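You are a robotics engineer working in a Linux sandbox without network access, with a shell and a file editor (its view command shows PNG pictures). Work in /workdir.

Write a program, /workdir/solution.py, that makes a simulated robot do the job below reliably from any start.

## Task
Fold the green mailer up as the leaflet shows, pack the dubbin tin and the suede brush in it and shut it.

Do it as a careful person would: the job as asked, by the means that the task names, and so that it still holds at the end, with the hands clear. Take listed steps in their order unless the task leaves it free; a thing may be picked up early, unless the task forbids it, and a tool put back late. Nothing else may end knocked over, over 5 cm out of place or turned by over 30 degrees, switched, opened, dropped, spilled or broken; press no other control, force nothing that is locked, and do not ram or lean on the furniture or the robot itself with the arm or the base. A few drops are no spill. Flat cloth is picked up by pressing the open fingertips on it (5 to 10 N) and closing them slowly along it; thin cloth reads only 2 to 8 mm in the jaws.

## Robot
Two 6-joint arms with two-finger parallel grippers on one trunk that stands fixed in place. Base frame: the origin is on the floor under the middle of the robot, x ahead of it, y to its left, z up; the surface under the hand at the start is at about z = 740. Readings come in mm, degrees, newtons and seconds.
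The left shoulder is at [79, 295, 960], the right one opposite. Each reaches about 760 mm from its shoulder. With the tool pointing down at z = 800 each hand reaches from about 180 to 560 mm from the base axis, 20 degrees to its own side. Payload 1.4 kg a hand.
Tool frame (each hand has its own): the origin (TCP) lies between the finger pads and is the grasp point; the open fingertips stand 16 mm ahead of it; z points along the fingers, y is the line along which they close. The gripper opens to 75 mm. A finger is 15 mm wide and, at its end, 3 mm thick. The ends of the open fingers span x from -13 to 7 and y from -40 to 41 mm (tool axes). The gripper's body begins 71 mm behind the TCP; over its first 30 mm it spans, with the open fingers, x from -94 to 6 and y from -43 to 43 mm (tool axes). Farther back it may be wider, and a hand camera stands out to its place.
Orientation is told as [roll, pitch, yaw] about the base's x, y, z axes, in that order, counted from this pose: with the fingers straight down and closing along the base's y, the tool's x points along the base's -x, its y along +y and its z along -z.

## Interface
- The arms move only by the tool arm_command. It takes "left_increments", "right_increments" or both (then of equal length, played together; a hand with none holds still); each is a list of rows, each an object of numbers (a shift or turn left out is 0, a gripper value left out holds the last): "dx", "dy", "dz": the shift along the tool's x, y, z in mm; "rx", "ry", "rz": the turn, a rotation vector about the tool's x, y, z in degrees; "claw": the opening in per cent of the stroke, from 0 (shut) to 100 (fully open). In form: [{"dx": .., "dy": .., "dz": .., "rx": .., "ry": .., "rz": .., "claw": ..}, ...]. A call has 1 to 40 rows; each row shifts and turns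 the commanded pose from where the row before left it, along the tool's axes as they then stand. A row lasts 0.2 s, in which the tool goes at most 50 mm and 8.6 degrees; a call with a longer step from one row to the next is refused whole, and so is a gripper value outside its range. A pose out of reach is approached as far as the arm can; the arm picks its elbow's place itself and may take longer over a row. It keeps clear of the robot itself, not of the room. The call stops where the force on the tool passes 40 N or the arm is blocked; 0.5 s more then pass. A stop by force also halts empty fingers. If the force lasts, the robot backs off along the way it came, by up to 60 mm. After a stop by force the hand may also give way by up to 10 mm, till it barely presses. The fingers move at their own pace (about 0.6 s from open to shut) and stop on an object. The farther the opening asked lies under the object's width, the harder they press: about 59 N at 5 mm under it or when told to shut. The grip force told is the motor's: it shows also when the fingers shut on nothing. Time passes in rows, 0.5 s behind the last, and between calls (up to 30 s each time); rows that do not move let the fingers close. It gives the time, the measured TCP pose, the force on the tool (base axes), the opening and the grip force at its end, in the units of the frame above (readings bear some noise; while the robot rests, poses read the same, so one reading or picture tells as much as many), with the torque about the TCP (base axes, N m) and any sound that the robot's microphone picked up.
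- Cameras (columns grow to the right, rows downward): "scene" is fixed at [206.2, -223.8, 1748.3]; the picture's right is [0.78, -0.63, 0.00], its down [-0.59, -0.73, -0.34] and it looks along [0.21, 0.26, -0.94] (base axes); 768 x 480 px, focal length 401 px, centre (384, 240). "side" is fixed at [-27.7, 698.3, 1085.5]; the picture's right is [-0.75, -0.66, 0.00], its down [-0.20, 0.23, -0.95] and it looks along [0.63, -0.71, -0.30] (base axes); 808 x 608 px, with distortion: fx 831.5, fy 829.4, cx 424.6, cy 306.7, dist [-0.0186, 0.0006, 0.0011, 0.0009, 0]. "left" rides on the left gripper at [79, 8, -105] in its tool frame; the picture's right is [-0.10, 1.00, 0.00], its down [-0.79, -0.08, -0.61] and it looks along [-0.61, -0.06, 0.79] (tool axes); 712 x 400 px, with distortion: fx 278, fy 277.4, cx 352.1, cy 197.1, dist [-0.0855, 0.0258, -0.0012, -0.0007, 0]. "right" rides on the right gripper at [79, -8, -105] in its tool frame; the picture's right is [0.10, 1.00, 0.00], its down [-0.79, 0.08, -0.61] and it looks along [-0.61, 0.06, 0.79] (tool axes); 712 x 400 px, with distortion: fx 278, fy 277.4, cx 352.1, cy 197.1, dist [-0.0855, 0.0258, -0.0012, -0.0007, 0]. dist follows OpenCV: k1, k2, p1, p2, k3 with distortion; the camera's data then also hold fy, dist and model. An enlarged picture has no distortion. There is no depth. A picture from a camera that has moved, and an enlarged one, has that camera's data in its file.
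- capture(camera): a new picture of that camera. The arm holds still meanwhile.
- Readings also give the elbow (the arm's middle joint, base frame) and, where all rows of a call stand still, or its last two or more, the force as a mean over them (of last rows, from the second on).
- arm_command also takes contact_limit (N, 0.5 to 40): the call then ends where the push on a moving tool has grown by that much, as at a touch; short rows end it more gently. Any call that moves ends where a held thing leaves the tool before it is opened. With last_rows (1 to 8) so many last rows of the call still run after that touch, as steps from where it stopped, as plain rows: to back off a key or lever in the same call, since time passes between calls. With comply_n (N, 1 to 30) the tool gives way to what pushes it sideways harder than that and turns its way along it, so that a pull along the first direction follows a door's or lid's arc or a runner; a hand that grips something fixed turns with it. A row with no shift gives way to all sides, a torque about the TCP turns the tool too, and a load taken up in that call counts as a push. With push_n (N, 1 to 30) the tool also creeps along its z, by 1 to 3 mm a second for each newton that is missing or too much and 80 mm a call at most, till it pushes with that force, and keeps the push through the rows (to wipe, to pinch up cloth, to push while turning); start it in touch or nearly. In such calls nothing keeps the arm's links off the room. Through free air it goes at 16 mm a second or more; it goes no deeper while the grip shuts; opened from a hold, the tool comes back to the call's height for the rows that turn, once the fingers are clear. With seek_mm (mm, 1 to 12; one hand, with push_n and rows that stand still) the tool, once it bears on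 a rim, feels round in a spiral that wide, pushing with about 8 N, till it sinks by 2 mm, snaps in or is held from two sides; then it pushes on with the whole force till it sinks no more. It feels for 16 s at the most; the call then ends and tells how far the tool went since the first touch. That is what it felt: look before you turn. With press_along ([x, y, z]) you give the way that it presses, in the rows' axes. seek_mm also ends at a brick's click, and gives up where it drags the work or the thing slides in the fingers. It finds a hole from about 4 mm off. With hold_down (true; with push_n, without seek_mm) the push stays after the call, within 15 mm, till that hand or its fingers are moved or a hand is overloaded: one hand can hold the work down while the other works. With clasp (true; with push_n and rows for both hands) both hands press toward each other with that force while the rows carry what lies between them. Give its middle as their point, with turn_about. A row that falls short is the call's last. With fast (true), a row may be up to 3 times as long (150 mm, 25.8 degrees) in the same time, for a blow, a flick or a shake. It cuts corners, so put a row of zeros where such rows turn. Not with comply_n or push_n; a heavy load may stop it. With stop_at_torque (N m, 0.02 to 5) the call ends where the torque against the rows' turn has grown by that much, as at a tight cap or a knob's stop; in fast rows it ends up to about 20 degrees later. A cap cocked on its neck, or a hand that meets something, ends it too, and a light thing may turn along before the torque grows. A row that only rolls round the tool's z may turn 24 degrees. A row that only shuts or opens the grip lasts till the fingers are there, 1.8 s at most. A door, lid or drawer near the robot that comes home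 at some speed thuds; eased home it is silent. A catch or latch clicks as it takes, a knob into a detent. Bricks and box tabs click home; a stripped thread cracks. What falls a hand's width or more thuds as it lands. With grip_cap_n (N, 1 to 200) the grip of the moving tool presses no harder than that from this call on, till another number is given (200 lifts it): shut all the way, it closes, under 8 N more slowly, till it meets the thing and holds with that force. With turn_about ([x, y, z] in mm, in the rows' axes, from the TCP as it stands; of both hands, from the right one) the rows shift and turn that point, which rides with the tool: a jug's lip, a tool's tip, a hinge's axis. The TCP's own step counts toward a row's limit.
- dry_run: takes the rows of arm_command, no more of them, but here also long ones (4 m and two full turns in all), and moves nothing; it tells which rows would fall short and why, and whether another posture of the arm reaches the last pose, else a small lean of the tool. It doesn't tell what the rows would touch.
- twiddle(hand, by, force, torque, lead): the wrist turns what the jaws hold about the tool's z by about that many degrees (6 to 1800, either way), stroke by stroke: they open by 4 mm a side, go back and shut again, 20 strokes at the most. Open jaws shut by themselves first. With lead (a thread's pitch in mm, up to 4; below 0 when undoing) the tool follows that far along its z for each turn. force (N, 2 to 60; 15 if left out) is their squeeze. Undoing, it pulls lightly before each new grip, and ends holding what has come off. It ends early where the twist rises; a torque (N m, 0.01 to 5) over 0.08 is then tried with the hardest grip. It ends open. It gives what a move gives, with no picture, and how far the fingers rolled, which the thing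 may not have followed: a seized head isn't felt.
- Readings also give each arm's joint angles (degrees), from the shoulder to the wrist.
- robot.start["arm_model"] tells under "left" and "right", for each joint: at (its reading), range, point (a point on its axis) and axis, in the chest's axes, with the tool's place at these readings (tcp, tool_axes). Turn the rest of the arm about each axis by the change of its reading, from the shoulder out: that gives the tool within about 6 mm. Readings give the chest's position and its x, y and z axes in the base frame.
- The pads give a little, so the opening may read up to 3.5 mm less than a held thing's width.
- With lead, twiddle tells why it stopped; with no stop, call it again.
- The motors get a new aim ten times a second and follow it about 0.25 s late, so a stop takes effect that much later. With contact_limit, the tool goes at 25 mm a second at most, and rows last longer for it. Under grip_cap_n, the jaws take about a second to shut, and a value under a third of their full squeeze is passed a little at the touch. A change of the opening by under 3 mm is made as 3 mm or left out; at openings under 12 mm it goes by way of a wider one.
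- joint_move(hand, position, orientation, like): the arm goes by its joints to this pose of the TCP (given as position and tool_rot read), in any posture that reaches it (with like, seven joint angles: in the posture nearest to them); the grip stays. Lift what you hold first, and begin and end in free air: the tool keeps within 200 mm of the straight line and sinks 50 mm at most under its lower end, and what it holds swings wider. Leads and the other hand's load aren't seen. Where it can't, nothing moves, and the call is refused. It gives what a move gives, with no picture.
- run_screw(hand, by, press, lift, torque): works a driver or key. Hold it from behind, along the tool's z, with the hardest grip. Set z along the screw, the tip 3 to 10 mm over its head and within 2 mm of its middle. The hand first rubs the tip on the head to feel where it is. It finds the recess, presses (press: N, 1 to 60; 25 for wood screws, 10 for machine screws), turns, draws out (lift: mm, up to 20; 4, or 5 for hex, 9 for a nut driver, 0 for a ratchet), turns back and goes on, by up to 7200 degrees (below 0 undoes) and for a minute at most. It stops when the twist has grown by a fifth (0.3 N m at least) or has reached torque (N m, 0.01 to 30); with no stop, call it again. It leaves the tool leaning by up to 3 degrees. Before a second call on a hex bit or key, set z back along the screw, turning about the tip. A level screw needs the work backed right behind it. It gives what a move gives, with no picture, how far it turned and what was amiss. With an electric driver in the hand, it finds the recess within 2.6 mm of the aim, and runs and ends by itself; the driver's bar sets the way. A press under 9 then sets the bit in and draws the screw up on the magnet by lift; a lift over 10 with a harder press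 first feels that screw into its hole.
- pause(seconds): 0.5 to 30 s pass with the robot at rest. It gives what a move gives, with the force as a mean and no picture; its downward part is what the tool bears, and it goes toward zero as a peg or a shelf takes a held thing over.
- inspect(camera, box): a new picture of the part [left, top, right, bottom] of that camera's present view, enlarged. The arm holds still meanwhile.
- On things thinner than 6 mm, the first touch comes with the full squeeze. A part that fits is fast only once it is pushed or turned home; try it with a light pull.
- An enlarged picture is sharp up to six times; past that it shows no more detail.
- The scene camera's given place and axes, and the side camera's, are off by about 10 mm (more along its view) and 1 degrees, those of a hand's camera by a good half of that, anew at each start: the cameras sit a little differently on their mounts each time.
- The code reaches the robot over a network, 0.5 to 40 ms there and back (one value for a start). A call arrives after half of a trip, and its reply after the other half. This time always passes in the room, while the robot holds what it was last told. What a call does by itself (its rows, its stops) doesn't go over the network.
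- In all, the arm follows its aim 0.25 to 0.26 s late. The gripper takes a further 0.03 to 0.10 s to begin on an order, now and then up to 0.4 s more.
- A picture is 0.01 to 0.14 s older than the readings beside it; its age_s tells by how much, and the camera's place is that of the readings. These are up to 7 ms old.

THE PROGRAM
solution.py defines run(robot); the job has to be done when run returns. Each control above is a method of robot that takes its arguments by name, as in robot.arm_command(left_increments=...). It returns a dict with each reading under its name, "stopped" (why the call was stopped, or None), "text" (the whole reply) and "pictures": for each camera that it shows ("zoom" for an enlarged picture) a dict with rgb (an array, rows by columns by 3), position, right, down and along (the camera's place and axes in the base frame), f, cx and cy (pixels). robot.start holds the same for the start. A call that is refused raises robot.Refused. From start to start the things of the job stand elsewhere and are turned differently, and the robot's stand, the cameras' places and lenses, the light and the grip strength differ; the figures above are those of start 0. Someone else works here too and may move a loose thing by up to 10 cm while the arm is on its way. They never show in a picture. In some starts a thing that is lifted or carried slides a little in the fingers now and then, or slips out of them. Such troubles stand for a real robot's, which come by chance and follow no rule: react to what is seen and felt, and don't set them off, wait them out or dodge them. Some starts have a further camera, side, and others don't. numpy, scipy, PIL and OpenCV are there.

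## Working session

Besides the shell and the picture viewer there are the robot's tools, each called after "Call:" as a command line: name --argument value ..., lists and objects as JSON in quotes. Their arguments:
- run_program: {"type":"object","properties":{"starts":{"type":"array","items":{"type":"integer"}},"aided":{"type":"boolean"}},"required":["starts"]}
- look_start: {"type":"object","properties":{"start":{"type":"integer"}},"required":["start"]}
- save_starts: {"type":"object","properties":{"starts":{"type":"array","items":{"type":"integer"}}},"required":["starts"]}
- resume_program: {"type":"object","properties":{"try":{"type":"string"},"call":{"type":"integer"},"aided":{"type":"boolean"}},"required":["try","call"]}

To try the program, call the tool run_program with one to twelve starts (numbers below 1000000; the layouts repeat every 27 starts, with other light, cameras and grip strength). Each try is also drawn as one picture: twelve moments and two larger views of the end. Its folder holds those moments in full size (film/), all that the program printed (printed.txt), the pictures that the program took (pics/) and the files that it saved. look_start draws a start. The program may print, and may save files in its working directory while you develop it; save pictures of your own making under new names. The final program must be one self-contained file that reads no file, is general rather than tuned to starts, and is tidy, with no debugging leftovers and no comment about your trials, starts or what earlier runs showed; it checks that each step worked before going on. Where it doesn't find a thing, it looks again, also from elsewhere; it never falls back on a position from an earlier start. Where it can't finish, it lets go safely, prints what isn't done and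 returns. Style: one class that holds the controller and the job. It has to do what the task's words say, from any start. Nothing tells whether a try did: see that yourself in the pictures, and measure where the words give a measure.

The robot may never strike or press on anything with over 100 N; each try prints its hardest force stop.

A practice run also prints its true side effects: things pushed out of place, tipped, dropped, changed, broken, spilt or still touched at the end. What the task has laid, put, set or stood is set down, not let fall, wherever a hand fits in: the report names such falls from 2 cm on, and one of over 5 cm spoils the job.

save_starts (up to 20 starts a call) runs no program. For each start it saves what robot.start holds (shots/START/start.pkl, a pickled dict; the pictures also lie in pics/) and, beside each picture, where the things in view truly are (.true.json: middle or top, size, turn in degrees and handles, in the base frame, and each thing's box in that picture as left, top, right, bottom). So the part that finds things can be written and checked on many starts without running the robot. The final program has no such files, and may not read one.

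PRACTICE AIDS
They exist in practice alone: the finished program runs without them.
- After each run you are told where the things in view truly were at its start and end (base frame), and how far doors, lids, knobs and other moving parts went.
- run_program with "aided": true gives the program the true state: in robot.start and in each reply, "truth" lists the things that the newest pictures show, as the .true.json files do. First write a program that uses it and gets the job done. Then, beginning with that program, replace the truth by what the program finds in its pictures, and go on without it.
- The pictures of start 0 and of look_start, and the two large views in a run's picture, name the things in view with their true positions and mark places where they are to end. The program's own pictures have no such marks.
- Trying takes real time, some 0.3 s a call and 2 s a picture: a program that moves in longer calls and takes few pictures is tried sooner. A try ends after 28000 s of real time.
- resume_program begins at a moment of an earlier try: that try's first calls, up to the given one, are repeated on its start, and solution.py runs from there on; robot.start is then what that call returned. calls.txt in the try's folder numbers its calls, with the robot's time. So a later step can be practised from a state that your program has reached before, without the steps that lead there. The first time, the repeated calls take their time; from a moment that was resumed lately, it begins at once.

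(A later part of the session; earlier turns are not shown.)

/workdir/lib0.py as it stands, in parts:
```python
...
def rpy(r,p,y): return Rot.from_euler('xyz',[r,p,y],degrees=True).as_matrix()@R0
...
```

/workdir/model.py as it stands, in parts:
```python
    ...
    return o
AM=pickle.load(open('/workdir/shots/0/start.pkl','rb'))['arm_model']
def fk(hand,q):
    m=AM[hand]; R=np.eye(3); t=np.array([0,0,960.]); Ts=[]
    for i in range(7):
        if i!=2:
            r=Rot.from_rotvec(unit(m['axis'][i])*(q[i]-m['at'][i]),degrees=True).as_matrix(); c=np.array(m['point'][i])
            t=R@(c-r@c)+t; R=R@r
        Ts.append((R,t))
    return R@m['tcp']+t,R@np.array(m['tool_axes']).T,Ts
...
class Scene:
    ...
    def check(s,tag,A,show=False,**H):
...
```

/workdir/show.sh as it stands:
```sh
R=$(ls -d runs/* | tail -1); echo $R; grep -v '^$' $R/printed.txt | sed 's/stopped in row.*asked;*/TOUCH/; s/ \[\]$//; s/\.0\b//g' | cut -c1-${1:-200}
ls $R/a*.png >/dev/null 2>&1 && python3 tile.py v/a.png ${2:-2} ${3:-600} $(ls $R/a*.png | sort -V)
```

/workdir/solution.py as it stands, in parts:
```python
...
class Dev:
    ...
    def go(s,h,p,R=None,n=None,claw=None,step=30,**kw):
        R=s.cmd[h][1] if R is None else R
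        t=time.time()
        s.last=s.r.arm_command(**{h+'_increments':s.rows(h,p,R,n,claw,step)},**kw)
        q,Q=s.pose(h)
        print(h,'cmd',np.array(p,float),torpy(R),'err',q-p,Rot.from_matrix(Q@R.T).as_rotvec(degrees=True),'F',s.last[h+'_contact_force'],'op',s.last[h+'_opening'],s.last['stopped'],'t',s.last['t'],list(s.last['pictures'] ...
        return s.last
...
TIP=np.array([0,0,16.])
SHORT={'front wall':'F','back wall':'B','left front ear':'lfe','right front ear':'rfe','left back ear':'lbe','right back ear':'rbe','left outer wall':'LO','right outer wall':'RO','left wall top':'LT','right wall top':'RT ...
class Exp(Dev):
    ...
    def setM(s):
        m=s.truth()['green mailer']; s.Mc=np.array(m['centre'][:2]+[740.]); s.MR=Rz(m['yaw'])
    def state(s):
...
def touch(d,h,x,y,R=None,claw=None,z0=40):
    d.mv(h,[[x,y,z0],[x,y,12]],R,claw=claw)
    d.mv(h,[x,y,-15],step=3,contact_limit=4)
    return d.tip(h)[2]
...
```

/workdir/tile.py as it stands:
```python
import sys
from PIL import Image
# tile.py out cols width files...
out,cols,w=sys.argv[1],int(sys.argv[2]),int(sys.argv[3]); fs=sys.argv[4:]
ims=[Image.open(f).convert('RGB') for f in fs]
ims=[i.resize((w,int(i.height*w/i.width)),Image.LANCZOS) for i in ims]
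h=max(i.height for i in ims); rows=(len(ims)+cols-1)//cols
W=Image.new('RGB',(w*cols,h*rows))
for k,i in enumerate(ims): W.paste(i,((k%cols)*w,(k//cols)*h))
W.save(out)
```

```bash
cd /workdir && sh show.sh
```

```text
runs/011_start9
> air cmd-at [ 2.3  0.7 -0.6] at [-217.3  -60.7   12.6] rot [-0.4  0.6  0.4] F [-0.1 -0.2  1.1] 4.2
> touch cmd-at [0.1 0.1 0. ] at [-215.9  -61.5    1.4] rot [-0.6  0.1  0.3] F [-1.2  0.9  1.8] 8.3
> (0, 0, -5) cmd-at [-0.1  2.1 -4. ] at [-214.9  -62.1    0.3] rot [-1.1 -0.4  0.4] F [-9.  -2.3 17.3] 10.8
> (0, 0, -10) cmd-at [-0.5  2.6 -8.6] at [-214.5  -62.6   -0.1] rot [-1.6 -1.2  0.7] F [-17.   -1.3  29. ] 13
> (0, 0, -10) cmd-at [-0.5  2.6 -8.6] at [-214.5  -62.6   -0.1] rot [-1.6 -1.2  0.7] F [-16.6  -1.2  28.8] 15.2
> (-10, 0, -10) cmd-at [-8.6  1.5 -8.8] at [-216.4  -61.5    0.1] rot [-1.6 -3.   1.5] F [-3.6 -1.5 13. ] 17.6
> (-10, 0, -20) cmd-at [-1.   0.1 -1.2] at [-212.2  -62.     2.4] rot [-2.6 -5.6  2.3] F [-2.   1.6  4.5] 20.2
> (-10, 8, -20) cmd-at [-12.6  10.9 -18.4] at [-212.4  -62.9   -0.2] rot [ -7.3 -10.5   4.9] F [-18.7  -2.   32.6] 23.5
> (-10, -8, -20) cmd-at [-13.2  -1.6 -17.5] at [-211.8  -66.4   -1.1] rot [ -4.  -10.6   4.8] F [-17.5   1.1  31.3] 26.3
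> (-10, 0, -20) cmd-at [-13.    4.4 -18.5] at [-212.   -64.4   -0.1] rot [ -5.5 -10.9   4.9] F [-17.9  -1.1  31.1] 28.7
> (-18, 0, -20) cmd-at [-19.3   1.6 -19.5] at [-213.7  -61.6    0.9] rot [ -4.9 -12.3   5. ] F [-6.7  0.7 22.9] 31.1
> (-2, 0, -20) cmd-at [-2.2  0.4 -2.2] at [-210.8  -61.3    3.1] rot [ -4.7 -11.5   4.6] F [-3.2  0.2  7. ] 33.9
> (-10, 0, -20) cmd-at [-17.    3.6 -19.4] at [-208.   -63.6    0.8] rot [ -7.4 -17.3   7.1] F [-17.5   0.4  26.3] 37
> wait cmd-at [-17.    3.6 -19.4] at [-208.   -63.6    0.8] rot [ -7.4 -17.3   7.1] F [-17.5   0.4  25.8] 59
> up cmd-at [0.5 2.5 1.5] at [-215.5  -62.5   19.8] rot [ -5.3 -11.5   4.3] F [-0.5  1.  -1.4] 62.8
> air cmd-at [0.8 4.1 0.2] at [-215.8  -64.1   11.8] rot [ -5.3 -11.4   3.5] F [-0.5 -0.3  1.2] 66.9
> touch cmd-at [-3.7  2.1 -0.5] at [-213.4  -65.1    1.7] rot [ -5.5 -11.3   3.7] F [-0.2  1.1 -0.5] 71
> (0, 0, -5) cmd-at [-2.2  5.3 -4.6] at [-212.8  -65.3    1.2] rot [ -6.  -11.1   3.6] F [-2.9 -1.2 10. ] 73.4
> (0, 0, -10) cmd-at [-2.5  6.3 -8.9] at [-212.5  -66.3    0.5] rot [ -6.5 -11.    3.6] F [-6.6  1.5 26.9] 75.6
> (0, 0, -10) cmd-at [-2.5  6.4 -8.9] at [-212.5  -66.4    0.5] rot [ -6.5 -10.9   3.7] F [-6.5  1.5 27.2] 77.8
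> (-10, 0, -10) cmd-at [-11.1   6.8  -8.7] at [-213.9  -66.8    0.3] rot [ -6.7 -12.8   5.2] F [-2.8  1.9 24.5] 80.3
> (-10, 0, -20) cmd-at [-3.7  1.9 -0.6] at [-212.9  -66.     1.3] rot [ -7.  -13.3   5.3] F [-2.8  2.7 16.5] 82.9
> (-10, 8, -20) cmd-at [-4.3  2.5 -0.9] at [-212.2  -65.8    2.6] rot [ -9.4 -15.    6.9] F [-4.1  4.4 16.3] 85.9
> (-10, -8, -20) cmd-at [-4.6  2.4 -0.9] at [-211.8  -66.     2.6] rot [ -9.1 -16.2   7.4] F [-4.2  2.4 15.3] 88.9
> (-10, 0, -20) cmd-at [-5.   2.8 -1.2] at [-211.5  -65.8    3.1] rot [-10.1 -17.7   8.7] F [-5.   4.1 16.5] 91.8
> (-18, 0, -20) cmd-at [-6.   2.8 -1.7] at [-210.9  -65.1    3.9] rot [-11.  -20.8  10.6] F [-5.9  3.5 15.7] 94.9
> (-2, 0, -20) cmd-at [-5.7  2.8 -1.4] at [-210.8  -65.2    4. ] rot [-11.4 -20.6  10.7] F [-4.9  3.7 14.9] 97.8
> (-10, 0, -20) cmd-at [-6.2  2.8 -1.6] at [-210.4  -65.2    4.4] rot [-12.  -21.7  11.6] F [-6.   4.1 15.1] 100.8
> wait cmd-at [-6.2  2.8 -1.6] at [-210.4  -65.2    4.4] rot [-12.  -21.7  11.6] F [-6.   3.6 14.8] 122.8
> up cmd-at [-0.4  4.5  5.2] at [-214.6  -64.5   16.4] rot [-12.8 -21.5  11.9] F [ 0.2 -0.  -1.1] 125.6
> air cmd-at [-3.1  7.7  1.8] at [-211.9  -67.7   10.2] rot [-12.8 -21.5  10.9] F [-0.3 -0.   1.3] 129.7
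> touch cmd-at [-3.6  1.7 -1.7] at [-207.6  -69.    -0.2] rot [-13.1 -21.8  11.3] F [-0.4  0.8 -1.2] 133.9
> (0, 0, -5) cmd-at [-7.8  8.4 -3.9] at [-207.2  -68.4   -1.2] rot [-14.6 -23.4  11.8] F [-7.7 -5.3 14.2] 136.3
> (0, 0, -10) cmd-at [-10.6   7.3  -8. ] at [-204.4  -67.3   -2.1] rot [-14.1 -24.6  11.3] F [-14.4  -4.8  22. ] 138.5
> (0, 0, -10) cmd-at [-10.6   7.3  -8. ] at [-204.4  -67.3   -2.1] rot [-14.1 -24.6  11.3] F [-14.9  -5.1  22.6] 140.7
> (-10, 0, -10) cmd-at [-18.    6.3  -8.2] at [-207.   -66.3   -1.9] rot [-14.  -26.3  11.7] F [ 0.3 -1.5 10.2] 143.2
> (-10, 0, -20) cmd-at [-5.5  1.3 -3.2] at [-203.2  -65.8   -0.1] rot [-13.6 -28.9  11.3] F [-2.1 -0.3  1.2] 145.8
> (-10, 8, -20) cmd-at [-27.   11.  -17.6] at [-198.   -63.    -2.5] rot [-15.5 -36.2  11.6] F [-15.2  -4.7  24.3] 149
> (-10, -8, -20) cmd-at [-27.5  -1.8 -17.5] at [-197.5  -66.2   -2.6] rot [-12.2 -35.2  10.5] F [-3.8  2.4 11.8] 151.8
> (-10, 0, -20) cmd-at [-26.7   3.3 -17.5] at [-198.3  -63.3   -2.6] rot [-13.5 -35.6  11. ] F [-9.1 -2.2 20.2] 154.2
> (-18, 0, -20) cmd-at [-32.5   2.6 -17.3] at [-200.5  -62.6   -2.8] rot [-13.5 -36.9  11.3] F [ 4.4  2.8 12.7] 156.7
> (-2, 0, -20) cmd-at [-23.1   2.9 -17.7] at [-193.9  -62.9   -2.4] rot [-13.2 -34.7  10.5] F [-13.3  -1.8  17.4] 159.5
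> (-10, 0, -20) cmd-at [-28.9   2.2 -17.4] at [-196.1  -62.2   -2.7] rot [-13.6 -35.7  11.2] F [ 1.1  1.4 13.6] 161.9
> wait cmd-at [-29.1   2.3 -17.5] at [-195.9  -62.3   -2.6] rot [-13.6 -35.8  11.1] F [ 1.6  2.2 12.4] 183.9
> up cmd-at [5.3 0.3 6.2] at [-220.3  -60.3   13.7] rot [-14.2 -28.8  11.6] F [ 0.3 -0.1 -1.7] 187.7
```

```bash
cd /workdir && cat > t2.py <<'E'
from model import *
L=pickle.load(open('runs/011_start9/L.pkl','rb'))
print([k for k in L[0][2] if 'right' not in k])
def jac(q):
    m=AM['left']; p,R,Ts=fk('left',q); Jm=np.zeros((6,6))
    for k,i in enumerate(J):
        a=Ts[i][0]@m['axis'][i]; c=Ts[i][0]@m['point'][i]+Ts[i][1]
        Jm[:,k]=np.r_[np.cross(a,p-c)/1000,a]
    return Jm
X=[];Y=[]
for a,b in zip(L,L[1:]):
    if b[0] in('air','touch','wait','up') : continue
    ea=a[1][0]-a[2]['left_position']; eb=b[1][0]-b[2]['left_position']
    if np.linalg.norm(eb)<1e-3 or np.linalg.norm(eb)<6.9 and '-20' in b[0]: continue
    if np.linalg.norm(ea)<6.9 and '-20' in a[0]: continue
    q=np.array(a[2]['left_joint angles']); Jm=jac(q)
    dR=Rot.from_matrix(rpy(*b[2]['left_tool_rot'])@rpy(*a[2]['left_tool_rot']).T).as_rotvec()
    de=np.linalg.solve(Jm,np.r_[(eb-ea)/1000,-dR])
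    W=lambda r:np.r_[r.get('left_mean force',r['left_contact_force']),r['left_wrist_torque']]
    dt=-Jm.T@(W(b[2])-W(a[2])); X.append(de);Y.append(dt)
    if len(X)<12: print(b[0],np.degrees(de),dt,W(b[2]))
X=np.array(X);Y=np.array(Y); print((X*Y).sum(0)/(X*X).sum(0), (Y*Y).sum(0)/(X*Y).sum(0))
print(AM['left'])
E
python3 t2.py
```

```text
['stopped', 'text', 't', 'left_position', 'left_tool_rot', 'left_contact_force', 'left_mean force', 'left_wrist_torque', 'left_opening', 'left_grip_force', 'left_joint angles', 'left_elbow', 'chest position', 'chest axes']
(0, 0, -5) [ 0.2  0.6  0.  -1.3  0.5  0.2] [ 1.7  3.   0.3 -1.   0.4 -0. ] [-2.3  9.  17.3  0.1  0.  -0.1]
(0, 0, -10) [ 0.3  0.6  0.2 -1.3  0.7 -0.1] [ 2.1  3.   1.8 -0.   0.   0. ] [-1.3 17.  29.   0.1  0.  -0.1]
(0, 0, -10) [-0.  0. -0.  0.  0. -0.] [-0.1 -0.1 -0.  -0.   0.  -0.1] [-1.2 16.6 28.8  0.1  0.1 -0.1]
(-10, 0, -10) [-0.6 -0.5 -0.5  1.8  1.7 -1.8] [-3.3 -3.9 -2.   0.3  0.3 -0.1] [-1.5  3.6 13.   0.   0.   0. ]
(-10, -8, -20) [-0.2  0.3 -0.1  3.5  0.5 -0.6] [-0.   0.3  1.1  0.6  0.1 -0. ] [ 1.1 17.5 31.3 -0.   0.1 -0.1]
(-10, 0, -20) [ 0.2 -0.1 -0.1 -1.6  0.   0.3] [-0.1 -0.4 -0.9 -0.4 -0.1  0.1] [-1.1 17.9 31.1 -0.   0.  -0.1]
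(-18, 0, -20) [-0.6 -0.3 -0.2  1.6  1.5 -1.1] [-2.6 -1.8 -0.5  0.4  0.5 -0.2] [ 0.7  6.7 22.9 -0.1  0.  -0. ]
(0, 0, -5) [ 0.1  0.8 -0.1 -1.2 -0.2  0.2] [ 0.5  2.2  0.1 -1.1  0.   0.1] [-1.2  2.9 10.   0.  -0.1 -0. ]
(0, 0, -10) [-0.1  0.5  0.4 -1.4  0.  -0.1] [ 1.2  4.7  2.8 -0.4 -0.  -0. ] [ 1.5  6.6 26.9  0.1 -0.3  0. ]
(0, 0, -10) [-0.   0.  -0.   0.  -0.1 -0.1] [-0.   0.1  0.1  0.   0.   0. ] [ 1.5  6.5 27.2  0.1 -0.4  0. ]
(-10, 0, -10) [-0.3 -0.2 -0.2  0.8  2.  -1.7] [-0.9 -0.5  0.1  0.3  0.5 -0.2] [ 1.9  2.8 24.5  0.1 -0.3  0. ]
[198.  118.4  43.1   8.9  19.6   4.8] [237.7 324.3 499.2  20.6  30.2   6.1]
{'at': [15.23, 12.32, 0.0, 97.32, 70.07, 90.26, 14.8], 'range': [[-148.0, 173.0], [-88.0, 118.0], [0.0, 0.0], [2.0, 175.0], [-88.0, 88.0], [2.0, 178.0], [-118.0, 118.0]], 'point': [[60.0, 300.0, -40.9], [79.3, 294.7, 0.0], [79.3, 294.7, 0.0], [133.6, 279.9, 257.9], [375.7, 214.0, 232.1], [414.2, 203.6, 158.3], [376.3, 214.1, 122.8]], 'axis': [[0.0, 0.0, -1.0], [0.2627, 0.9649, 0.0], [0.0, 0.0, 0.0], [0.2627, 0.9649, 0.0], [0.2627, 0.9649, 0.0], [0.9649, -0.2627, 0.0053], [-0.0063, -0.003, 1.0]], 'slides': [False, False, False, False, False, False, False], 'tcp': [333.2, 214.8, -8.4], 'tool_axes': [[-1.0, 0.0076, -0.0063], [0.0075, 1.0, 0.0031], [0.0063, 0.003, -1.0]]}
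```

```bash
cd /workdir
cat > lib1.py <<'E'
import numpy as np, pickle
from PIL import Image
from scipy.spatial.transform import Rotation as Rot
np.set_printoptions(precision=1,suppress=True,linewidth=200)
DOWN=np.diag([-1.,1,-1]); HANDS=('left','right'); TIP=np.array([0,0,16.])
STIFF=np.array([250,300,300,18,25,8.]); JOINTS=[0,1,3,4,5,6]
def unit(v): v=np.array(v,float); return v/np.linalg.norm(v)
def turn(v): return Rot.from_rotvec(v,degrees=True).as_matrix()
def Rz(a): return turn([0,0,a])
def rotvec(R): return Rot.from_matrix(R).as_rotvec(degrees=True)
def rpy(*a): return Rot.from_euler('xyz',a,degrees=True).as_matrix()@DOWN
def torpy(R): return Rot.from_matrix(R@DOWN).as_euler('xyz',degrees=True)
def frame(z,x):
    z=unit(z); x=np.array(x,float); x=unit(x-z*(x@z)); return np.stack([x,np.cross(z,x),z],1)
def lean(az,tilt,cam=-90):
    a=np.radians(az)
    return turn(np.array([-np.sin(a),np.cos(a),0])*tilt)@Rz(cam-180)@DOWN
def mR(R): return np.diag([-1.,1,1])@R@np.diag([1.,-1,1])
def proj(p,P):
    d=np.asarray(P,float)-p['position']; z=d@p['along']
    return np.stack([p['cx']+p['f']*(d@p['right'])/z,p['cy']+p['f']*(d@p['down'])/z],-1)
SHORT={'front wall':'F','back wall':'B','lid':'lid','tuck flap':'tuck','left front ear':'lfe','right front ear':'rfe','left back ear':'lbe','right back ear':'rbe','left outer wall':'LO','left wall top':'LT','left inner wall':'LI','right outer wall':'RO','right wall top':'RT','right inner wall':'RI','left lid wing':'lw','right lid wing':'rw'}
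def arcy(c,r,a0,a1,n,x,sy,z0=1.5):
    r=np.broadcast_to(np.linspace(*r,n) if np.ndim(r) else r,n)
    return [[x,sy*(c+q*np.cos(np.radians(a))),z0+q*np.sin(np.radians(a))] for q,a in zip(r,np.linspace(a0,a1,n))]
def arcx(c,r,a0,a1,n,y,z0=1.5): return [[p[1],p[0],p[2]] for p in arcy(c,r,a0,a1,n,y,1,z0)]
class X:
    def __init__(s,robot,model=None):
        s.r=robot; s.last=robot.start; s.model=robot.start.get('arm_model') or AM
        s.cmd={h:s.pose(h) for h in HANDS}; s.pt={h:TIP for h in HANDS}; s.pics={}; s.A={}; s.shown={}; s.quiet=False; s.n=0; s.m=None
        s.note()
    def pose(s,h): return np.array(s.last[h+'_position'],float),rpy(*s.last[h+'_tool_rot'])
    def note(s,r=None):
        T={t['name']:t for t in (r or s.last).get('truth',[])}; s.T=T
        s.m=T.get('green mailer',s.m)
        for k,v in SHORT.items():
            if 'green mailer '+k in T: s.A[v]=round(T['green mailer '+k]['now'])
    def setM(s): s.Mc=np.array(s.m['centre'][:2]+[740.]); s.MR=Rz(s.m['yaw'])
    def state(s,full=False):
        now=dict(s.A,M=(*[int(v) for v in s.m['centre']],int(s.m['yaw']),s.m['tilt']) if s.m else None)
        o=' '.join(f'{k}={v}' for k,v in now.items() if v!=(0 if full else s.shown.get(k,0))); s.shown=now; return o.replace(', ',',')
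    def tip(s,h):
        p,R=s.pose(h); return s.MR.T@(p+R@s.pt[h]-s.Mc)
    def aim(s,h):
        p,R=s.cmd[h]; return s.MR.T@(p+R@s.pt[h]-s.Mc)
    def finger(s,h,R,op,toward): s.pt[h]=np.array([0,np.sign(R[:,1]@np.array(toward,float))*op/2,16.])
    def path(s,h,pts,R=None,op=None,step=30,n=None):
        rows=[]
        if np.ndim(pts[0])==0: pts=[pts]
        for i,p in enumerate(pts):
            p0,R0=s.cmd[h]; R1=R0 if R is None else s.MR@(R[i] if isinstance(R,list) else R)
            a=p0+R0@s.pt[h]; b=s.Mc+s.MR@np.array(p,float); rv=rotvec(R0.T@R1)
            k=n or max(1,int(np.ceil(max(np.linalg.norm(b-a)/step,np.linalg.norm(rv)/7))))
            for j in range(1,k+1):
                Rj=R0@turn(rv*j/k); pj=a+(b-a)*j/k-Rj@s.pt[h]; pc,Rc=s.cmd[h]
                row=dict(zip(('dx','dy','dz','rx','ry','rz'),map(float,np.r_[Rc.T@(pj-pc),rv/k])))
                if op is not None: row['claw']=op/.75
                rows.append(row); s.cmd[h]=(pj,Rj)
        return rows
    def send(s,rows,tag='',**kw):
        n=max(map(len,rows.values()))
        for i in range(0,n,40):
            s.last=s.r.arm_command(**{h+'_increments':(r+[{'dx':0.}]*n)[:n][i:i+40] for h,r in rows.items()},**kw)
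            if s.last['stopped']: break
        s.note()
        for h in rows:
            if not s.quiet or (s.last['stopped'] and 'contact_limit' not in kw): s.report(h,tag)
            if s.last['stopped']: s.cmd[h]=(s.pose(h)[0],s.cmd[h][1] if 'contact_limit' in kw else s.pose(h)[1])
        return s.last
    def mv(s,h,pts,R=None,op=None,step=30,n=None,tag='',**kw): return s.send({h:s.path(h,pts,R,op,step,n)},tag,**kw)
    def free(s,h,pts,R=None,op=None,step=40):
        "move in free air; resync if the hand did not arrive"
        q=s.quiet; s.quiet=True
        s.mv(h,pts,R,op,step); goal=s.aim(h); Rg=s.MR.T@s.cmd[h][1]
        for i in range(3):
            if np.linalg.norm(s.tip(h)-goal)<3.5 and np.linalg.norm(rotvec(s.pose(h)[1].T@s.MR@Rg))<1.8: break
            if i: print('resync',h,s.tip(h)-goal,rotvec(s.pose(h)[1].T@s.MR@Rg)); s.cmd[h]=s.pose(h)
            s.mv(h,[goal,goal,goal],Rg)
        s.quiet=q
    def report(s,h,tag=''):
        f=lambda v:' '.join('%.0f'%x for x in v)
        a=s.tip(h); snd=[v for k,v in s.last.items() if 'sound' in k or 'short' in k]
        print(f"{tag} {h[0]} at {f(a[:2])} {a[2]:.1f} e({f(s.aim(h)-a)}) F({f(s.MR.T@np.array(s.last[h+'_contact_force']))}) op{s.last[h+'_opening']:.0f} |",s.state(),(s.last['stopped'] or '')[:9],snd or '')
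    def wait(s,t,h=None):
        s.last=s.r.pause(seconds=t); s.note()
        if h: s.report(h,f'wait{t}')
    def give(s,h,F):
        "shift of the command that makes the tool push with F (mailer axes)"
        m=s.model[h]; q=s.last[h+'_joint angles']; R=np.eye(3); t=np.array(s.last['chest position'],float); Jm=[]
        p,Q=s.pose(h); p=p+Q@s.pt[h]
        for i in JOINTS:
            ax=unit(m['axis'][i]); c=np.array(m['point'][i]); Jm.append(np.cross(R@ax,p-R@c-t))
            r=turn(ax*(q[i]-m['at'][i])); t=R@(c-r@c)+t; R=R@r
        Jm=np.array(Jm)@s.MR; F=np.array(F,float)
        return Jm.T@(Jm@F/STIFF/1000)+F*.05
    def touch(s,h,x,y,R=None,op=None,z0=40):
        s.free(h,[[x,y,z0],[x,y,11]],R,op); a=s.aim(h)
        s.mv(h,[x,y,-10],step=3,contact_limit=4,tag='touch')
        z=s.tip(h)[2]; Rc=s.cmd[h][1]; s.cmd[h]=(s.Mc+s.MR@[x,y,z]-Rc@s.pt[h],Rc)
        return z
    def press(s,h,f=15):
        s.mv(h,s.tip(h)+s.give(h,[0,0,-f]),n=3,tag='press')
    def snap(s,cam,box=None,save=True):
        r=s.r.capture(camera=cam) if box is None else s.r.inspect(camera=cam,box=[int(b) for b in box])
        p=r['pictures'][cam if box is None else 'zoom']; s.note(r)
        if box is None: s.pics[cam]=p
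        if save:
            Image.fromarray(p['rgb']).save(f'a{s.n}.png')
            pickle.dump((p,{k:v for k,v in s.last.items() if k!='pictures'},r.get('truth')),open(f'a{s.n}.pkl','wb')); s.n+=1
    def look(s,cam='side',P=(0,20,40),r=170):
        if cam not in s.pics: s.snap(cam,save=False)
        p=s.pics[cam]; W=s.Mc+s.MR@np.array(P,float); c=proj(p,W); k=r*p['f']/((W-p['position'])@p['along'])
        h,w=p['rgb'].shape[:2]; kx=k*w/h
        s.snap(cam,[max(0,c[0]-kx),max(0,c[1]-k),min(w,c[0]+kx),min(h,c[1]+k)])
def run(robot):
    d=X(robot)
    if d.m: d.setM()
    try: go(d)
    finally: print('END',d.state(True)); print('\n'*3000)
E
python3 -c "
import pickle;print('AM=',pickle.load(open('shots/0/start.pkl','rb'))['arm_model'])" >> lib1.py
cat > e5.py <<'E'
def go(d):
    d.free('left',d.tip('left')+[0,0,20]); 
    d.touch('left',-40,-5,lean(200,30),0,30); d.press('left',20)
    R=lean(-90,28,0); d.finger('right',R,36,[0,-1,0])
    d.free('right',[50,-110,100],R,36)
    d.snap('right',save=False); d.setM()
    z=d.touch('right',50,-108)
    d.mv('right',[50,-87,z-.5],step=4)
    d.mv('right',arcy(53.5,34,0,60,7,50,-1,z))
    if d.A['F']<20: return
    for hold in(0,3,7,20,30):
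        d.mv('right',arcy(53.5,36,60,150,10,50,-1,4))
        if hold: d.wait(hold,'right')
        d.mv('right',arcy(53.5,36,140,40,10,50,-1,4))
    d.free('right',[50,-100,100])
    d.look()
E
cat lib1.py e5.py > solution.py
```

```text
(no output)
```

Call:
run_program --starts '[9]' --aided true

```text
start 9: the program ran to its end; ended at 22 s after 16 calls; force stops 0; side effects: care box is still touched; picture: runs/012_start9/film.png
truly, at the start (base frame, mm): green mailer middle [351.0, 6.0, 741.0], turned -82.0 degrees; dubbin tin middle [469.0, 288.0, 750.0], turned 106.0 degrees; green mailer inside top [355.0, 6.0, 743.0], turned -82.0 degrees; suede brush middle [564.0, -205.0, 752.0], turned 164.0 degrees; boot stud middle [458.0, -600.0, 870.0], turned -90.0 degrees; worn stud middle [502.0, -600.0, 866.0], turned -90.0 degrees; green mailer left wall top middle [331.0, 145.0, 741.0], turned to 0.0 degrees (shut 90.0, open 0.0); green mailer left inner wall middle [327.0, 172.0, 741.0], turned to 0.0 degrees (shut 90.0, open 0.0); green mailer left outer wall middle [335.0, 118.0, 741.0], turned to -0.0 degrees (shut 90.0, open 0.0); green mailer left back ear middle [412.0, 124.0, 741.0], turned to 0.0 degrees (shut 90.0, open 0.0); scrap tray middle [410.0, -465.0, 752.0], turned -90.0 degrees; green mailer left front ear middle [260.0, 102.0, 741.0], turned to -0.0 degrees (shut 90.0, open 0.0); green mailer left lid wing middle [492.0, 121.0, 741.0], turned to 0.0 degrees (shut 90.0, open 0.0); green mailer back wall middle [429.0, 17.0, 741.0], turned to -0.0 degrees (shut 90.0, open 0.0); green mailer front wall middle [274.0, -5.0, 741.0], turned to 0.0 degrees (shut 90.0, open 0.0); green mailer lid middle [504.0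, 28.0, 741.0], turned to -0.0 degrees (shut 90.0, open 0.0)
truly, at the end (base frame, mm): green mailer middle [363.0, 6.0, 741.0], turned -76.0 degrees; dubbin tin middle [469.0, 288.0, 750.0], turned 106.0 degrees; green mailer inside top [367.0, 7.0, 743.0], turned -76.0 degrees; suede brush middle [564.0, -205.0, 752.0], turned 164.0 degrees; green mailer left outer wall middle [335.0, 115.0, 742.0], turned to 0.0 degrees (shut 90.0, open 0.0); green mailer front wall middle [287.0, -13.0, 742.0], turned to 0.0 degrees (shut 90.0, open 0.0); green mailer right front ear middle [315.0, -118.0, 742.0], turned to 0.0 degrees (shut 90.0, open 0.0); green mailer left front ear middle [262.0, 92.0, 742.0], turned to 0.0 degrees (shut 90.0, open 0.0); green mailer left wall top middle [329.0, 142.0, 742.0], turned to -0.0 degrees (shut 90.0, open 0.0); green mailer back wall middle [439.0, 25.0, 741.0], turned to -0.0 degrees (shut 90.0, open 0.0); green mailer left back ear middle [411.0, 129.0, 742.0], turned to 0.0 degrees (shut 90.0, open 0.0); green mailer right outer wall middle [390.0, -104.0, 742.0], turned to 0.0 degrees (shut 90.0, open 0.0); green mailer left inner wall middle [322.0, 169.0, 742.0], turned to -0.0 degrees (shut 90.0, open 0.0); green mailer right wall top middle [397.0, -131.0, 742.0], turned to 0.0 degrees (shut 90.0, open 0.0); green mailer right inner wall middle [404.0, -157.0, 742.0], turned to 0.0 degrees (shut 90.0, open 0.0); green mailer right back ear middle [463.0, -80.0, 742.0], turned to 0.0 degrees (shut 90.0, open 0.0)
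truly, parts that move: green mailer left wall top turns from 90 (shut) to 0 (open) degrees: 0 at the start, 0 to 0 on the way, -0 at the end; green mailer left inner wall turns from 90 (shut) to 0 (open) degrees: 0 at the start, 0 to 0 on the way, -0 at the end; green mailer left outer wall turns from 90 (shut) to 0 (open) degrees: -0 at the start, -0 to -0 on the way, 0 at the end; green mailer left back ear turns from 90 (shut) to 0 (open) degrees: 0 at the start, 0 to 0 on the way, 0 at the end; green mailer left front ear turns from 90 (shut) to 0 (open) degrees: -0 at the start, -0 to -0 on the way, 0 at the end; green mailer left lid wing turns from 90 (shut) to 0 (open) degrees: 0 at the start, 0 to 0 on the way, 0 at the end; green mailer back wall turns from 90 (shut) to 0 (open) degrees: -0 at the start, -0 to -0 on the way, -0 at the end; green mailer front wall turns from 90 (shut) to 0 (open) degrees: 0 at the start, 0 to 0 on the way, 0 at the end
```

```bash
cd /workdir && sh show.sh
```

```text
runs/012_start9
touch l at -40 -4 -1.5 e(0 -1 -8) F(1 1 -2) op0 | M=(352,4,741,-82,0) stopped i 
press l at -44 -5 -7 e(-23 -17 -18) F(-0 -0 13) op0 |   
resync right [ 0.8 -3.1 -1.7] [ 0.7 -0.2 -0.6]
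resync right [-1.4  3.   1.4] [-0.1  0.3  0.3]
touch r at 52 -107 2.2 e(-2 -1 -12) F(-1 -1 5) op36 |  stopped i 
 r at 52 -87 2.8 e(-2 0 -1) F(1 -1 1) op36 | M=(362,6,741,-76,0)  
 r at 51 -69 30.6 e(-1 -2 1) F(0 -1 -1) op36 | M=(363,6,741,-76,0)  
END M=(363,6,741,-76,0)
```

```bash
cd /workdir && cat > e6.py <<'E'
def go(d):
    d.free('left',d.tip('left')+[0,0,20]); 
    R=lean(200,5)
    for x,y in((-110,-115),(-60,-35)):
        z=d.touch('left',x,y,R,0,30)
        for f in(5,10,20,30):
            d.press('left',f)
            if f in(5,30): d.look('side',(x,y,5),25)
        d.free('left',[x,y,30])
    z=d.touch('left',-60,-35); d.press('left',15)
    a=d.aim('left')
    for dx in(10,20,30,20,10,0,-10):
        d.mv('left',a+[dx,0,0],step=5)
E
cat lib1.py e6.py > solution.py
```

```text
(no output)
```

Call:
run_program --starts '[9]' --aided true

```text
start 9: the program ran to its end; ended at 37 s after 36 calls; force stops 0; side effects: care box is still touched; picture: runs/013_start9/film.png
truly, at the start (base frame, mm): green mailer middle [351.0, 6.0, 741.0], turned -82.0 degrees; dubbin tin middle [469.0, 288.0, 750.0], turned 106.0 degrees; green mailer inside top [355.0, 6.0, 743.0], turned -82.0 degrees; suede brush middle [564.0, -205.0, 752.0], turned 164.0 degrees; boot stud middle [458.0, -600.0, 870.0], turned -90.0 degrees; worn stud middle [502.0, -600.0, 866.0], turned -90.0 degrees; green mailer left wall top middle [331.0, 145.0, 741.0], turned to 0.0 degrees (shut 90.0, open 0.0); green mailer left inner wall middle [327.0, 172.0, 741.0], turned to 0.0 degrees (shut 90.0, open 0.0); green mailer left outer wall middle [335.0, 118.0, 741.0], turned to -0.0 degrees (shut 90.0, open 0.0); green mailer left back ear middle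 [412.0, 124.0, 741.0], turned to 0.0 degrees (shut 90.0, open 0.0); scrap tray middle [410.0, -465.0, 752.0], turned -90.0 degrees; green mailer left front ear middle [260.0, 102.0, 741.0], turned to -0.0 degrees (shut 90.0, open 0.0); green mailer left lid wing middle [492.0, 121.0, 741.0], turned to 0.0 degrees (shut 90.0, open 0.0); green mailer back wall middle [429.0, 17.0, 741.0], turned to -0.0 degrees (shut 90.0, open 0.0); green mailer front wall middle [274.0, -5.0, 741.0], turned to 0.0 degrees (shut 90.0, open 0.0); green mailer lid middle [504.0, 28.0, 741.0], turned to -0.0 degrees (shut 90.0, open 0.0)
truly, at the end (base frame, mm): green mailer middle [351.0, 6.0, 741.0], turned -82.0 degrees; dubbin tin middle [469.0, 288.0, 750.0], turned 106.0 degrees; green mailer inside top [355.0, 6.0, 743.0], turned -82.0 degrees; suede brush middle [564.0, -205.0, 752.0], turned 164.0 degrees; green mailer left front ear middle [260.0, 102.0, 742.0], turned to 0.0 degrees (shut 90.0, open 0.0); green mailer left outer wall middle [335.0, 118.0, 742.0], turned to 0.0 degrees (shut 90.0, open 0.0); green mailer front wall middle [274.0, -5.0, 742.0], turned to 0.0 degrees (shut 90.0, open 0.0); green mailer left wall top middle [331.0, 145.0, 742.0], turned to -0.0 degrees (shut 90.0, open 0.0); green mailer left inner wall middle [327.0, 172.0, 742.0], turned to -0.0 degrees (shut 90.0, open 0.0); green mailer left back ear middle [412.0, 124.0, 742.0], turned to 0.0 degrees (shut 90.0, open 0.0); green mailer back wall middle [428.0, 17.0, 742.0], turned to -0.0 degrees (shut 90.0, open 0.0); green mailer right front ear middle [290.0, -112.0, 742.0], turned to -0.0 degrees (shut 90.0, open 0.0); green mailer right outer wall middle [367.0, -106.0, 742.0], turned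 to -0.0 degrees (shut 90.0, open 0.0); green mailer left lid wing middle [492.0, 121.0, 742.0], turned to 0.0 degrees (shut 90.0, open 0.0); green mailer lid middle [504.0, 28.0, 742.0], turned to -0.0 degrees (shut 90.0, open 0.0); green mailer right back ear middle [442.0, -90.0, 742.0], turned to -0.0 degrees (shut 90.0, open 0.0)
truly, parts that move: green mailer left wall top turns from 90 (shut) to 0 (open) degrees: 0 at the start, 0 to 0 on the way, -0 at the end; green mailer left inner wall turns from 90 (shut) to 0 (open) degrees: 0 at the start, 0 to 0 on the way, -0 at the end; green mailer left outer wall turns from 90 (shut) to 0 (open) degrees: -0 at the start, -0 to -0 on the way, 0 at the end; green mailer left back ear turns from 90 (shut) to 0 (open) degrees: 0 at the start, 0 to 0 on the way, 0 at the end; green mailer left front ear turns from 90 (shut) to 0 (open) degrees: -0 at the start, -0 to -0 on the way, 0 at the end; green mailer left lid wing turns from 90 (shut) to 0 (open) degrees: 0 at the start, 0 to 0 on the way, 0 at the end; green mailer back wall turns from 90 (shut) to 0 (open) degrees: -0 at the start, -0 to -0 on the way, -0 at the end; green mailer front wall turns from 90 (shut) to 0 (open) degrees: 0 at the start, 0 to 0 on the way, 0 at the end
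```

```bash
cd /workdir && sh show.sh 200 4 330
```

```text
runs/013_start9
touch l at -112 -116 2.1 e(2 1 -12) F(0 1 3) op0 | M=(351,6,741,-82,0)  
press l at -112 -116 2.1 e(-2 0 -2) F(-0 1 2) op0 |   
press l at -112 -116 2 e(-4 1 -3) F(0 0 1) op0 |   
press l at -112 -116 2 e(-8 1 -7) F(-1 1 3) op0 |   
press l at -112 -116 2 e(-12 2 -11) F(0 1 3) op0 |   
resync left [13.1 -0.4  9.5] [-0.2 -0.2 -0.5]
touch l at -61 -35 2.4 e(1 0 -12) F(-1 -1 2) op0 |  stopped i 
press l at -62 -35 1.7 e(-2 -0 -2) F(1 1 9) op0 |   
press l at -62 -36 1 e(-4 -0 -5) F(0 1 14) op0 |   
press l at -62 -36 -0.4 e(-9 -0 -10) F(-2 2 25) op0 |   
press l at -66 -40 -4.8 e(-13 1 -13) F(-2 1 29) op0 |   
touch l at -61 -36 2.7 e(1 1 -13) F(-1 -2 1) op0 |  stopped i 
press l at -62 -37 0.4 e(-5 0 -6) F(-1 1 20) op0 |   
 l at -61 -38 0.9 e(3 1 -7) F(-6 1 21) op0 |   
 l at -60 -38 1.2 e(13 2 -7) F(-7 2 24) op0 |   
 l at -60 -39 1.6 e(22 2 -7) F(-10 4 27) op0 |   
 l at -61 -38 1.3 e(13 2 -7) F(-5 3 26) op0 |   
 l at -61 -38 0.6 e(4 1 -6) F(-4 3 24) op0 |   
 l at -62 -37 0.4 e(-6 0 -6) F(-0 2 18) op0 |   
 l at -64 -35 0.2 e(-14 -1 -6) F(2 0 13) op0 |   
END M=(351,6,741,-82,0)
```

View /workdir/v/a.png

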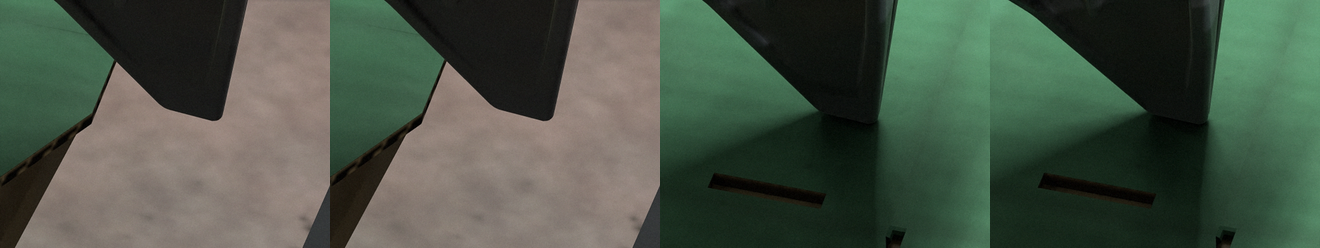

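```bash
cd /workdir
cat > e5.py <<'E'
def go(d):
    d.free('left',d.tip('left')+[0,0,20]); 
    d.touch('left',0,25,lean(180,25,180),0,30); d.press('left',20)
    R=lean(-90,28,0); d.finger('right',R,36,[0,-1,0])
    d.free('right',[30,-110,100],R,36)
    d.snap('right',save=False); d.setM()
    z=d.touch('right',28,-108)
    d.mv('right',[28,-89,z-1],step=4)
    d.mv('right',arcy(53.5,35,0,60,6,28,-1,z))
    if d.A['F']<20: return
    d.mv('right',arcy(53.5,35,60,60,1,65,-1,z))
    for hold in(0,3,7,20,30):
        d.mv('right',arcy(53.5,36,60,150,10,65,-1,4))
        if hold: d.wait(hold,'right')
        d.mv('right',arcy(53.5,36,140,40,10,65,-1,4))
    d.free('right',[65,-100,100])
    d.look()
E
cat lib1.py e5.py > solution.py; python3 -c "
from model import *
S=Scene(351,6,-82)
S.check('a',{},0,left=([-112,-116,2],lean(200,5),0))
S.check('b',{},0,left=([0,25,3],lean(180,25,180),0),right=([28,-108,0],lean(-90,28,0),36,np.array([0,18,16])))
S.check('b',{},0,left=([0,25,3],lean(180,25,180),0),right=([65,-22,22],lean(-90,28,0),36,np.array([0,18,16])))
"
```

```text
a
  l q=[ 42  21 138  16  88  50]  low=74body f+0/lfe:8 f-0/lfe:8
b
  l q=[ 39  40 106  16  73 -40]  low=67cam f+0/base:3 f-0/base:4
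  r q=[ 69  31 128   7 114 -32]  low=56body f+0/F:10
  LR []
b
  l q=[ 39  40 106  16  73 -40]  low=67cam f+0/base:3 f-0/base:4
  r q=[ 53  29 124   7 109 -48]  low=78body 
  LR [(0, 'body', 'body'), (0, 'body', 'f-2')]
```

```bash
cd /workdir && python3 -c "
from model import *
S=Scene(351,6,-82)
for L in (lean(180,25,-90),lean(180,35,-90),lean(180,40,180)):
  S.check('b',{},0,left=([0,25,3],L,0),right=([28,-108,0],lean(-90,28,0),36,np.array([0,18,16])))
  S.check('b',{},0,left=([0,25,3],L,0),right=([65,-22,22],Rot.from_euler('y',20,degrees=True).as_matrix()@lean(-90,28,0),36,np.array([0,18,16])))
" | grep -v '^b'
sed -i 's/lean(180,25,180)/lean(180,25,-90)/; s/arcy(53.5,35,60,60,1,65,-1,z))/arcy(53.5,35,60,60,1,65,-1,z),turn([0,20,0])@R)/' e5.py
python3 - <<'E'
s=open('/workdir/e5.py').read()
s=s.replace("def go(d):\n","""def go(d):
    p,R=d.pose('left')
    for x,y in((170,100),(200,100),(222,100),(240,100),(260,100),(222,250),(400,100)):
        rows=[dict(zip(('dx','dy','dz'),map(float,R.T@v))) for v in (np.array([x,y,800])-p,np.array([0,0,-120]))]
        r=d.r.dry_run(left_increments=rows); print(x,y,r['text'][:330].replace('\\n',' '))
""")
open('/workdir/e5.py','w').write(s)
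E
cat lib1.py e5.py > solution.py
```

```text
  l q=[ 31  43 104  17  71  42]  low=55body f+0/base:4 f-0/base:4
  r q=[ 69  31 128   7 114 -32]  low=56body f+0/F:10
  LR [(21, 'cam', 'body'), (24, 'cam', 'f-3')]
  l q=[ 31  43 104  17  71  42]  low=55body f+0/base:4 f-0/base:4
  r q=[ 45  21 138 -13  92 -49]  low=73body 
  LR [(32, 'body', 'f-2'), (32, 'body', 'f-3')]
  l q=[ 28  43 111   4  62  41]  low=42body f+0/base:3 f-0/base:5 f+0/B:14
  r q=[ 69  31 128   7 114 -32]  low=56body f+0/F:10
  LR [(20, 'cam', 'body'), (21, 'cam', 'f-3')]
  l q=[ 28  43 111   4  62  41]  low=42body f+0/base:3 f-0/base:5 f+0/B:14
  r q=[ 45  21 138 -13  92 -49]  low=73body 
  LR [(45, 'body', 'f-2'), (45, 'body', 'f-3')]
  l q=[ 34  36 119  -5  62 -40]  low=31cam f+0/base:3 f-0/base:3
  r q=[ 69  31 128   7 114 -32]  low=56body f+0/F:10
  LR []
  l q=[ 34  36 119  -5  62 -40]  low=31cam f+0/base:3 f-0/base:3
  r q=[ 45  21 138 -13  92 -49]  low=73body 
  LR [(0, 'body', 'body'), (0, 'body', 'f-2')]
```

Call:
run_program --starts '[9]' --aided true

```text
start 9: the program ran to its end; ended at 19 s after 20 calls; force stops 0; side effects: care box is still touched; picture: runs/014_start9/film.png
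truly, at the start (base frame, mm): green mailer middle [351.0, 6.0, 741.0], turned -82.0 degrees; dubbin tin middle [469.0, 288.0, 750.0], turned 106.0 degrees; green mailer inside top [355.0, 6.0, 743.0], turned -82.0 degrees; suede brush middle [564.0, -205.0, 752.0], turned 164.0 degrees; boot stud middle [458.0, -600.0, 870.0], turned -90.0 degrees; worn stud middle [502.0, -600.0, 866.0], turned -90.0 degrees; green mailer left wall top middle [331.0, 145.0, 741.0], turned to 0.0 degrees (shut 90.0, open 0.0); green mailer left inner wall middle [327.0, 172.0, 741.0], turned to 0.0 degrees (shut 90.0, open 0.0); green mailer left outer wall middle [335.0, 118.0, 741.0], turned to -0.0 degrees (shut 90.0, open 0.0); green mailer left back ear middle [412.0, 124.0, 741.0], turned to 0.0 degrees (shut 90.0, open 0.0); scrap tray middle [410.0, -465.0, 752.0], turned -90.0 degrees; green mailer left front ear middle [260.0, 102.0, 741.0], turned to -0.0 degrees (shut 90.0, open 0.0); green mailer left lid wing middle [492.0, 121.0, 741.0], turned to 0.0 degrees (shut 90.0, open 0.0); green mailer back wall middle [429.0, 17.0, 741.0], turned to -0.0 degrees (shut 90.0, open 0.0); green mailer front wall middle [274.0, -5.0, 741.0], turned to 0.0 degrees (shut 90.0, open 0.0); green mailer lid middle [504.0, 28.0, 741.0], turned to -0.0 degrees (shut 90.0, open 0.0)
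truly, at the end (base frame, mm): green mailer middle [351.0, 6.0, 741.0], turned -82.0 degrees; dubbin tin middle [469.0, 288.0, 750.0], turned 106.0 degrees; green mailer inside top [355.0, 6.0, 743.0], turned -82.0 degrees; suede brush middle [564.0, -205.0, 752.0], turned 164.0 degrees; green mailer front wall middle [274.0, -5.0, 741.0], turned to -0.0 degrees (shut 90.0, open 0.0); green mailer back wall middle [429.0, 17.0, 742.0], turned to 0.0 degrees (shut 90.0, open 0.0); green mailer right front ear middle [291.0, -112.0, 742.0], turned to 0.0 degrees (shut 90.0, open 0.0); green mailer left outer wall middle [335.0, 117.0, 742.0], turned to 0.0 degrees (shut 90.0, open 0.0); green mailer right outer wall middle [367.0, -106.0, 742.0], turned to 0.0 degrees (shut 90.0, open 0.0); green mailer left back ear middle [412.0, 123.0, 742.0], turned to 0.0 degrees (shut 90.0, open 0.0); green mailer right back ear middle [443.0, -91.0, 742.0], turned to 0.0 degrees (shut 90.0, open 0.0); green mailer lid middle [504.0, 27.0, 742.0], turned to -0.0 degrees (shut 90.0, open 0.0); green mailer right wall top middle [371.0, -134.0, 742.0], turned to -0.0 degrees (shut 90.0, open 0.0); green mailer left wall top middle [331.0, 145.0, 742.0], turned to -0.0 degrees (shut 90.0, open 0.0); green mailer left front ear middle [260.0, 102.0, 742.0], turned to 0.0 degrees (shut 90.0, open 0.0); green mailer right inner wall middle [375.0, -161.0, 742.0], turned to -0.0 degrees (shut 90.0, open 0.0)
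truly, parts that move: green mailer left wall top turns from 90 (shut) to 0 (open) degrees: 0 at the start, 0 to 0 on the way, -0 at the end; green mailer left inner wall turns from 90 (shut) to 0 (open) degrees: 0 at the start, 0 to 0 on the way, 0 at the end; green mailer left outer wall turns from 90 (shut) to 0 (open) degrees: -0 at the start, -0 to -0 on the way, 0 at the end; green mailer left back ear turns from 90 (shut) to 0 (open) degrees: 0 at the start, 0 to 0 on the way, 0 at the end; green mailer left front ear turns from 90 (shut) to 0 (open) degrees: -0 at the start, -0 to -0 on the way, 0 at the end; green mailer left lid wing turns from 90 (shut) to 0 (open) degrees: 0 at the start, 0 to 0 on the way, 0 at the end; green mailer back wall turns from 90 (shut) to 0 (open) degrees: -0 at the start, -0 to -0 on the way, 0 at the end; green mailer front wall turns from 90 (shut) to 0 (open) degrees: 0 at the start, 0 to 0 on the way, -0 at the end
```

```bash
cd /workdir && sh show.sh 350
```

```text
runs/014_start9
170 100 left hand would fall short: row 2 (row 2: the arm would meet the robot's body; short by 122 mm and 0 degrees; no clear posture reaches the last pose from here)
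200 100 left hand would fall short: row 2 (row 2: the arm would meet the robot's body; short by 75 mm and 0 degrees; no clear posture reaches the last pose from here; it does with the tool turned by [0, 30, 0] degrees about the base axes)
222 100 left hand would fall short: row 2 (row 2: the arm would meet the robot's body; short by 75 mm and 0 degrees; no clear posture reaches the last pose from here; it does with the tool turned by [-21, 21, 0] degrees about the base axes)
240 100 left hand would fall short: row 2 (row 2: the arm would meet the robot's body; short by 75 mm and 0 degrees; no clear posture reaches the last pose from here; it does with the tool turned by [0, 15, 0] degrees about the base axes)
260 100 left hand would fall short: row 2 (row 2: the arm would meet the robot's body; short by 65 mm and 0 degrees; no clear posture reaches the last pose from here; it does with the tool turned by [-10, 11, 0] degrees about the base axes)
222 250 left hand would fall short: row 2 (row 2: the arm would meet the robot's body; short by 75 mm and 0 degrees; no clear posture reaches the last pose from here; it does with the tool turned by [-21, 21, 0] degrees about the base axes)
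400 100 every row is in reach
touch l at -1 24 0.6 e(1 1 -11) F(-1 -1 2) op0 | M=(351,6,742,-82,0) stopped i 
press l at -3 24 -3.8 e(-20 -8 -18) F(-3 2 18) op0 | M=(351,6,741,-82,0)  
touch r at 28 -110 -8.8 e(0 2 -1) F(0 -0 1) op36 |   
 r at 31 -106 -12.3 e(-3 17 3) F(-3 -14 15) op36 |   
 r at 30 -82 14.9 e(-2 11 7) F(-0 -0 -2) op36 |   
END M=(351,6,741,-82,0)
```

```bash
cd /workdir
cat >> lib1.py <<'E'
def slide(d,x,y,yaw,r=65,c=(0,0),f=8,tilt=25):
    q=d.quiet; d.setM(); c0=d.Mc.copy(); yaw0=d.m['yaw']; da=(yaw-yaw0+180)%360-180
    d.Mc=np.array([0,0,740.]); d.MR=np.eye(3); d.pt={h:TIP for h in HANDS}
    pc=c0-d.Mc+Rz(yaw0)@[*c,0]; P={}
    for h,s in zip(HANDS,(1,-1)):
        P[h]=pc+Rz(-da/2)@[0,s*r,0]
        d.free(h,[*P[h][:2],120],lean(s*110,tilt,180),0)
    for h in HANDS: P[h][2]=d.touch(h,*P[h][:2])
    G={h:d.give(h,[0,0,-f]) for h in HANDS}
    d.send({h:d.path(h,P[h]+G[h],n=2) for h in HANDS},'press')
    n=int(max(abs(da)/6,np.hypot(x-c0[0],y-c0[1])/8))+1; a=np.array([*c0[:2],0]); b=np.array([x,y,0])
    d.send({h:d.path(h,[a+(b-a)*t+Rz(da*t)@(P[h]-a)+G[h] for t in np.arange(1,n+1)/n],n=1) for h in HANDS},'slide')
    d.send({h:d.path(h,[d.tip(h)+[0,0,3],d.tip(h)+[0,0,110]],n=3) for h in HANDS},'up')
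    d.setM()
E
cat > e5.py <<'E'
def go(d):
    slide(d,365,0,-90)
    d.touch('left',0,35,lean(200,25,-90),0,30); d.press('left',20)
    R=lean(0,28); d.finger('right',R,75,[1,0,0])
    d.free('right',[125,165,100],R,75)
    d.snap('right',save=False); d.setM()
    z=d.touch('right',124,163)
    d.mv('right',[105,163,z-1],step=4)
    d.mv('right',arcx(76.8,29,0,45,4,163,z))
    d.snap('right')
    if d.A['rw']<10: return
    d.mv('right',[[85,160,35],[70,150,55]],lean(0,45),step=10)
    d.look(P=(40,120,30))
    d.mv('right',[[100,160,30],[140,160,30]],step=10)
    d.look(P=(40,120,30))
E
cat lib1.py e5.py > solution.py
```

```text
(no output)
```

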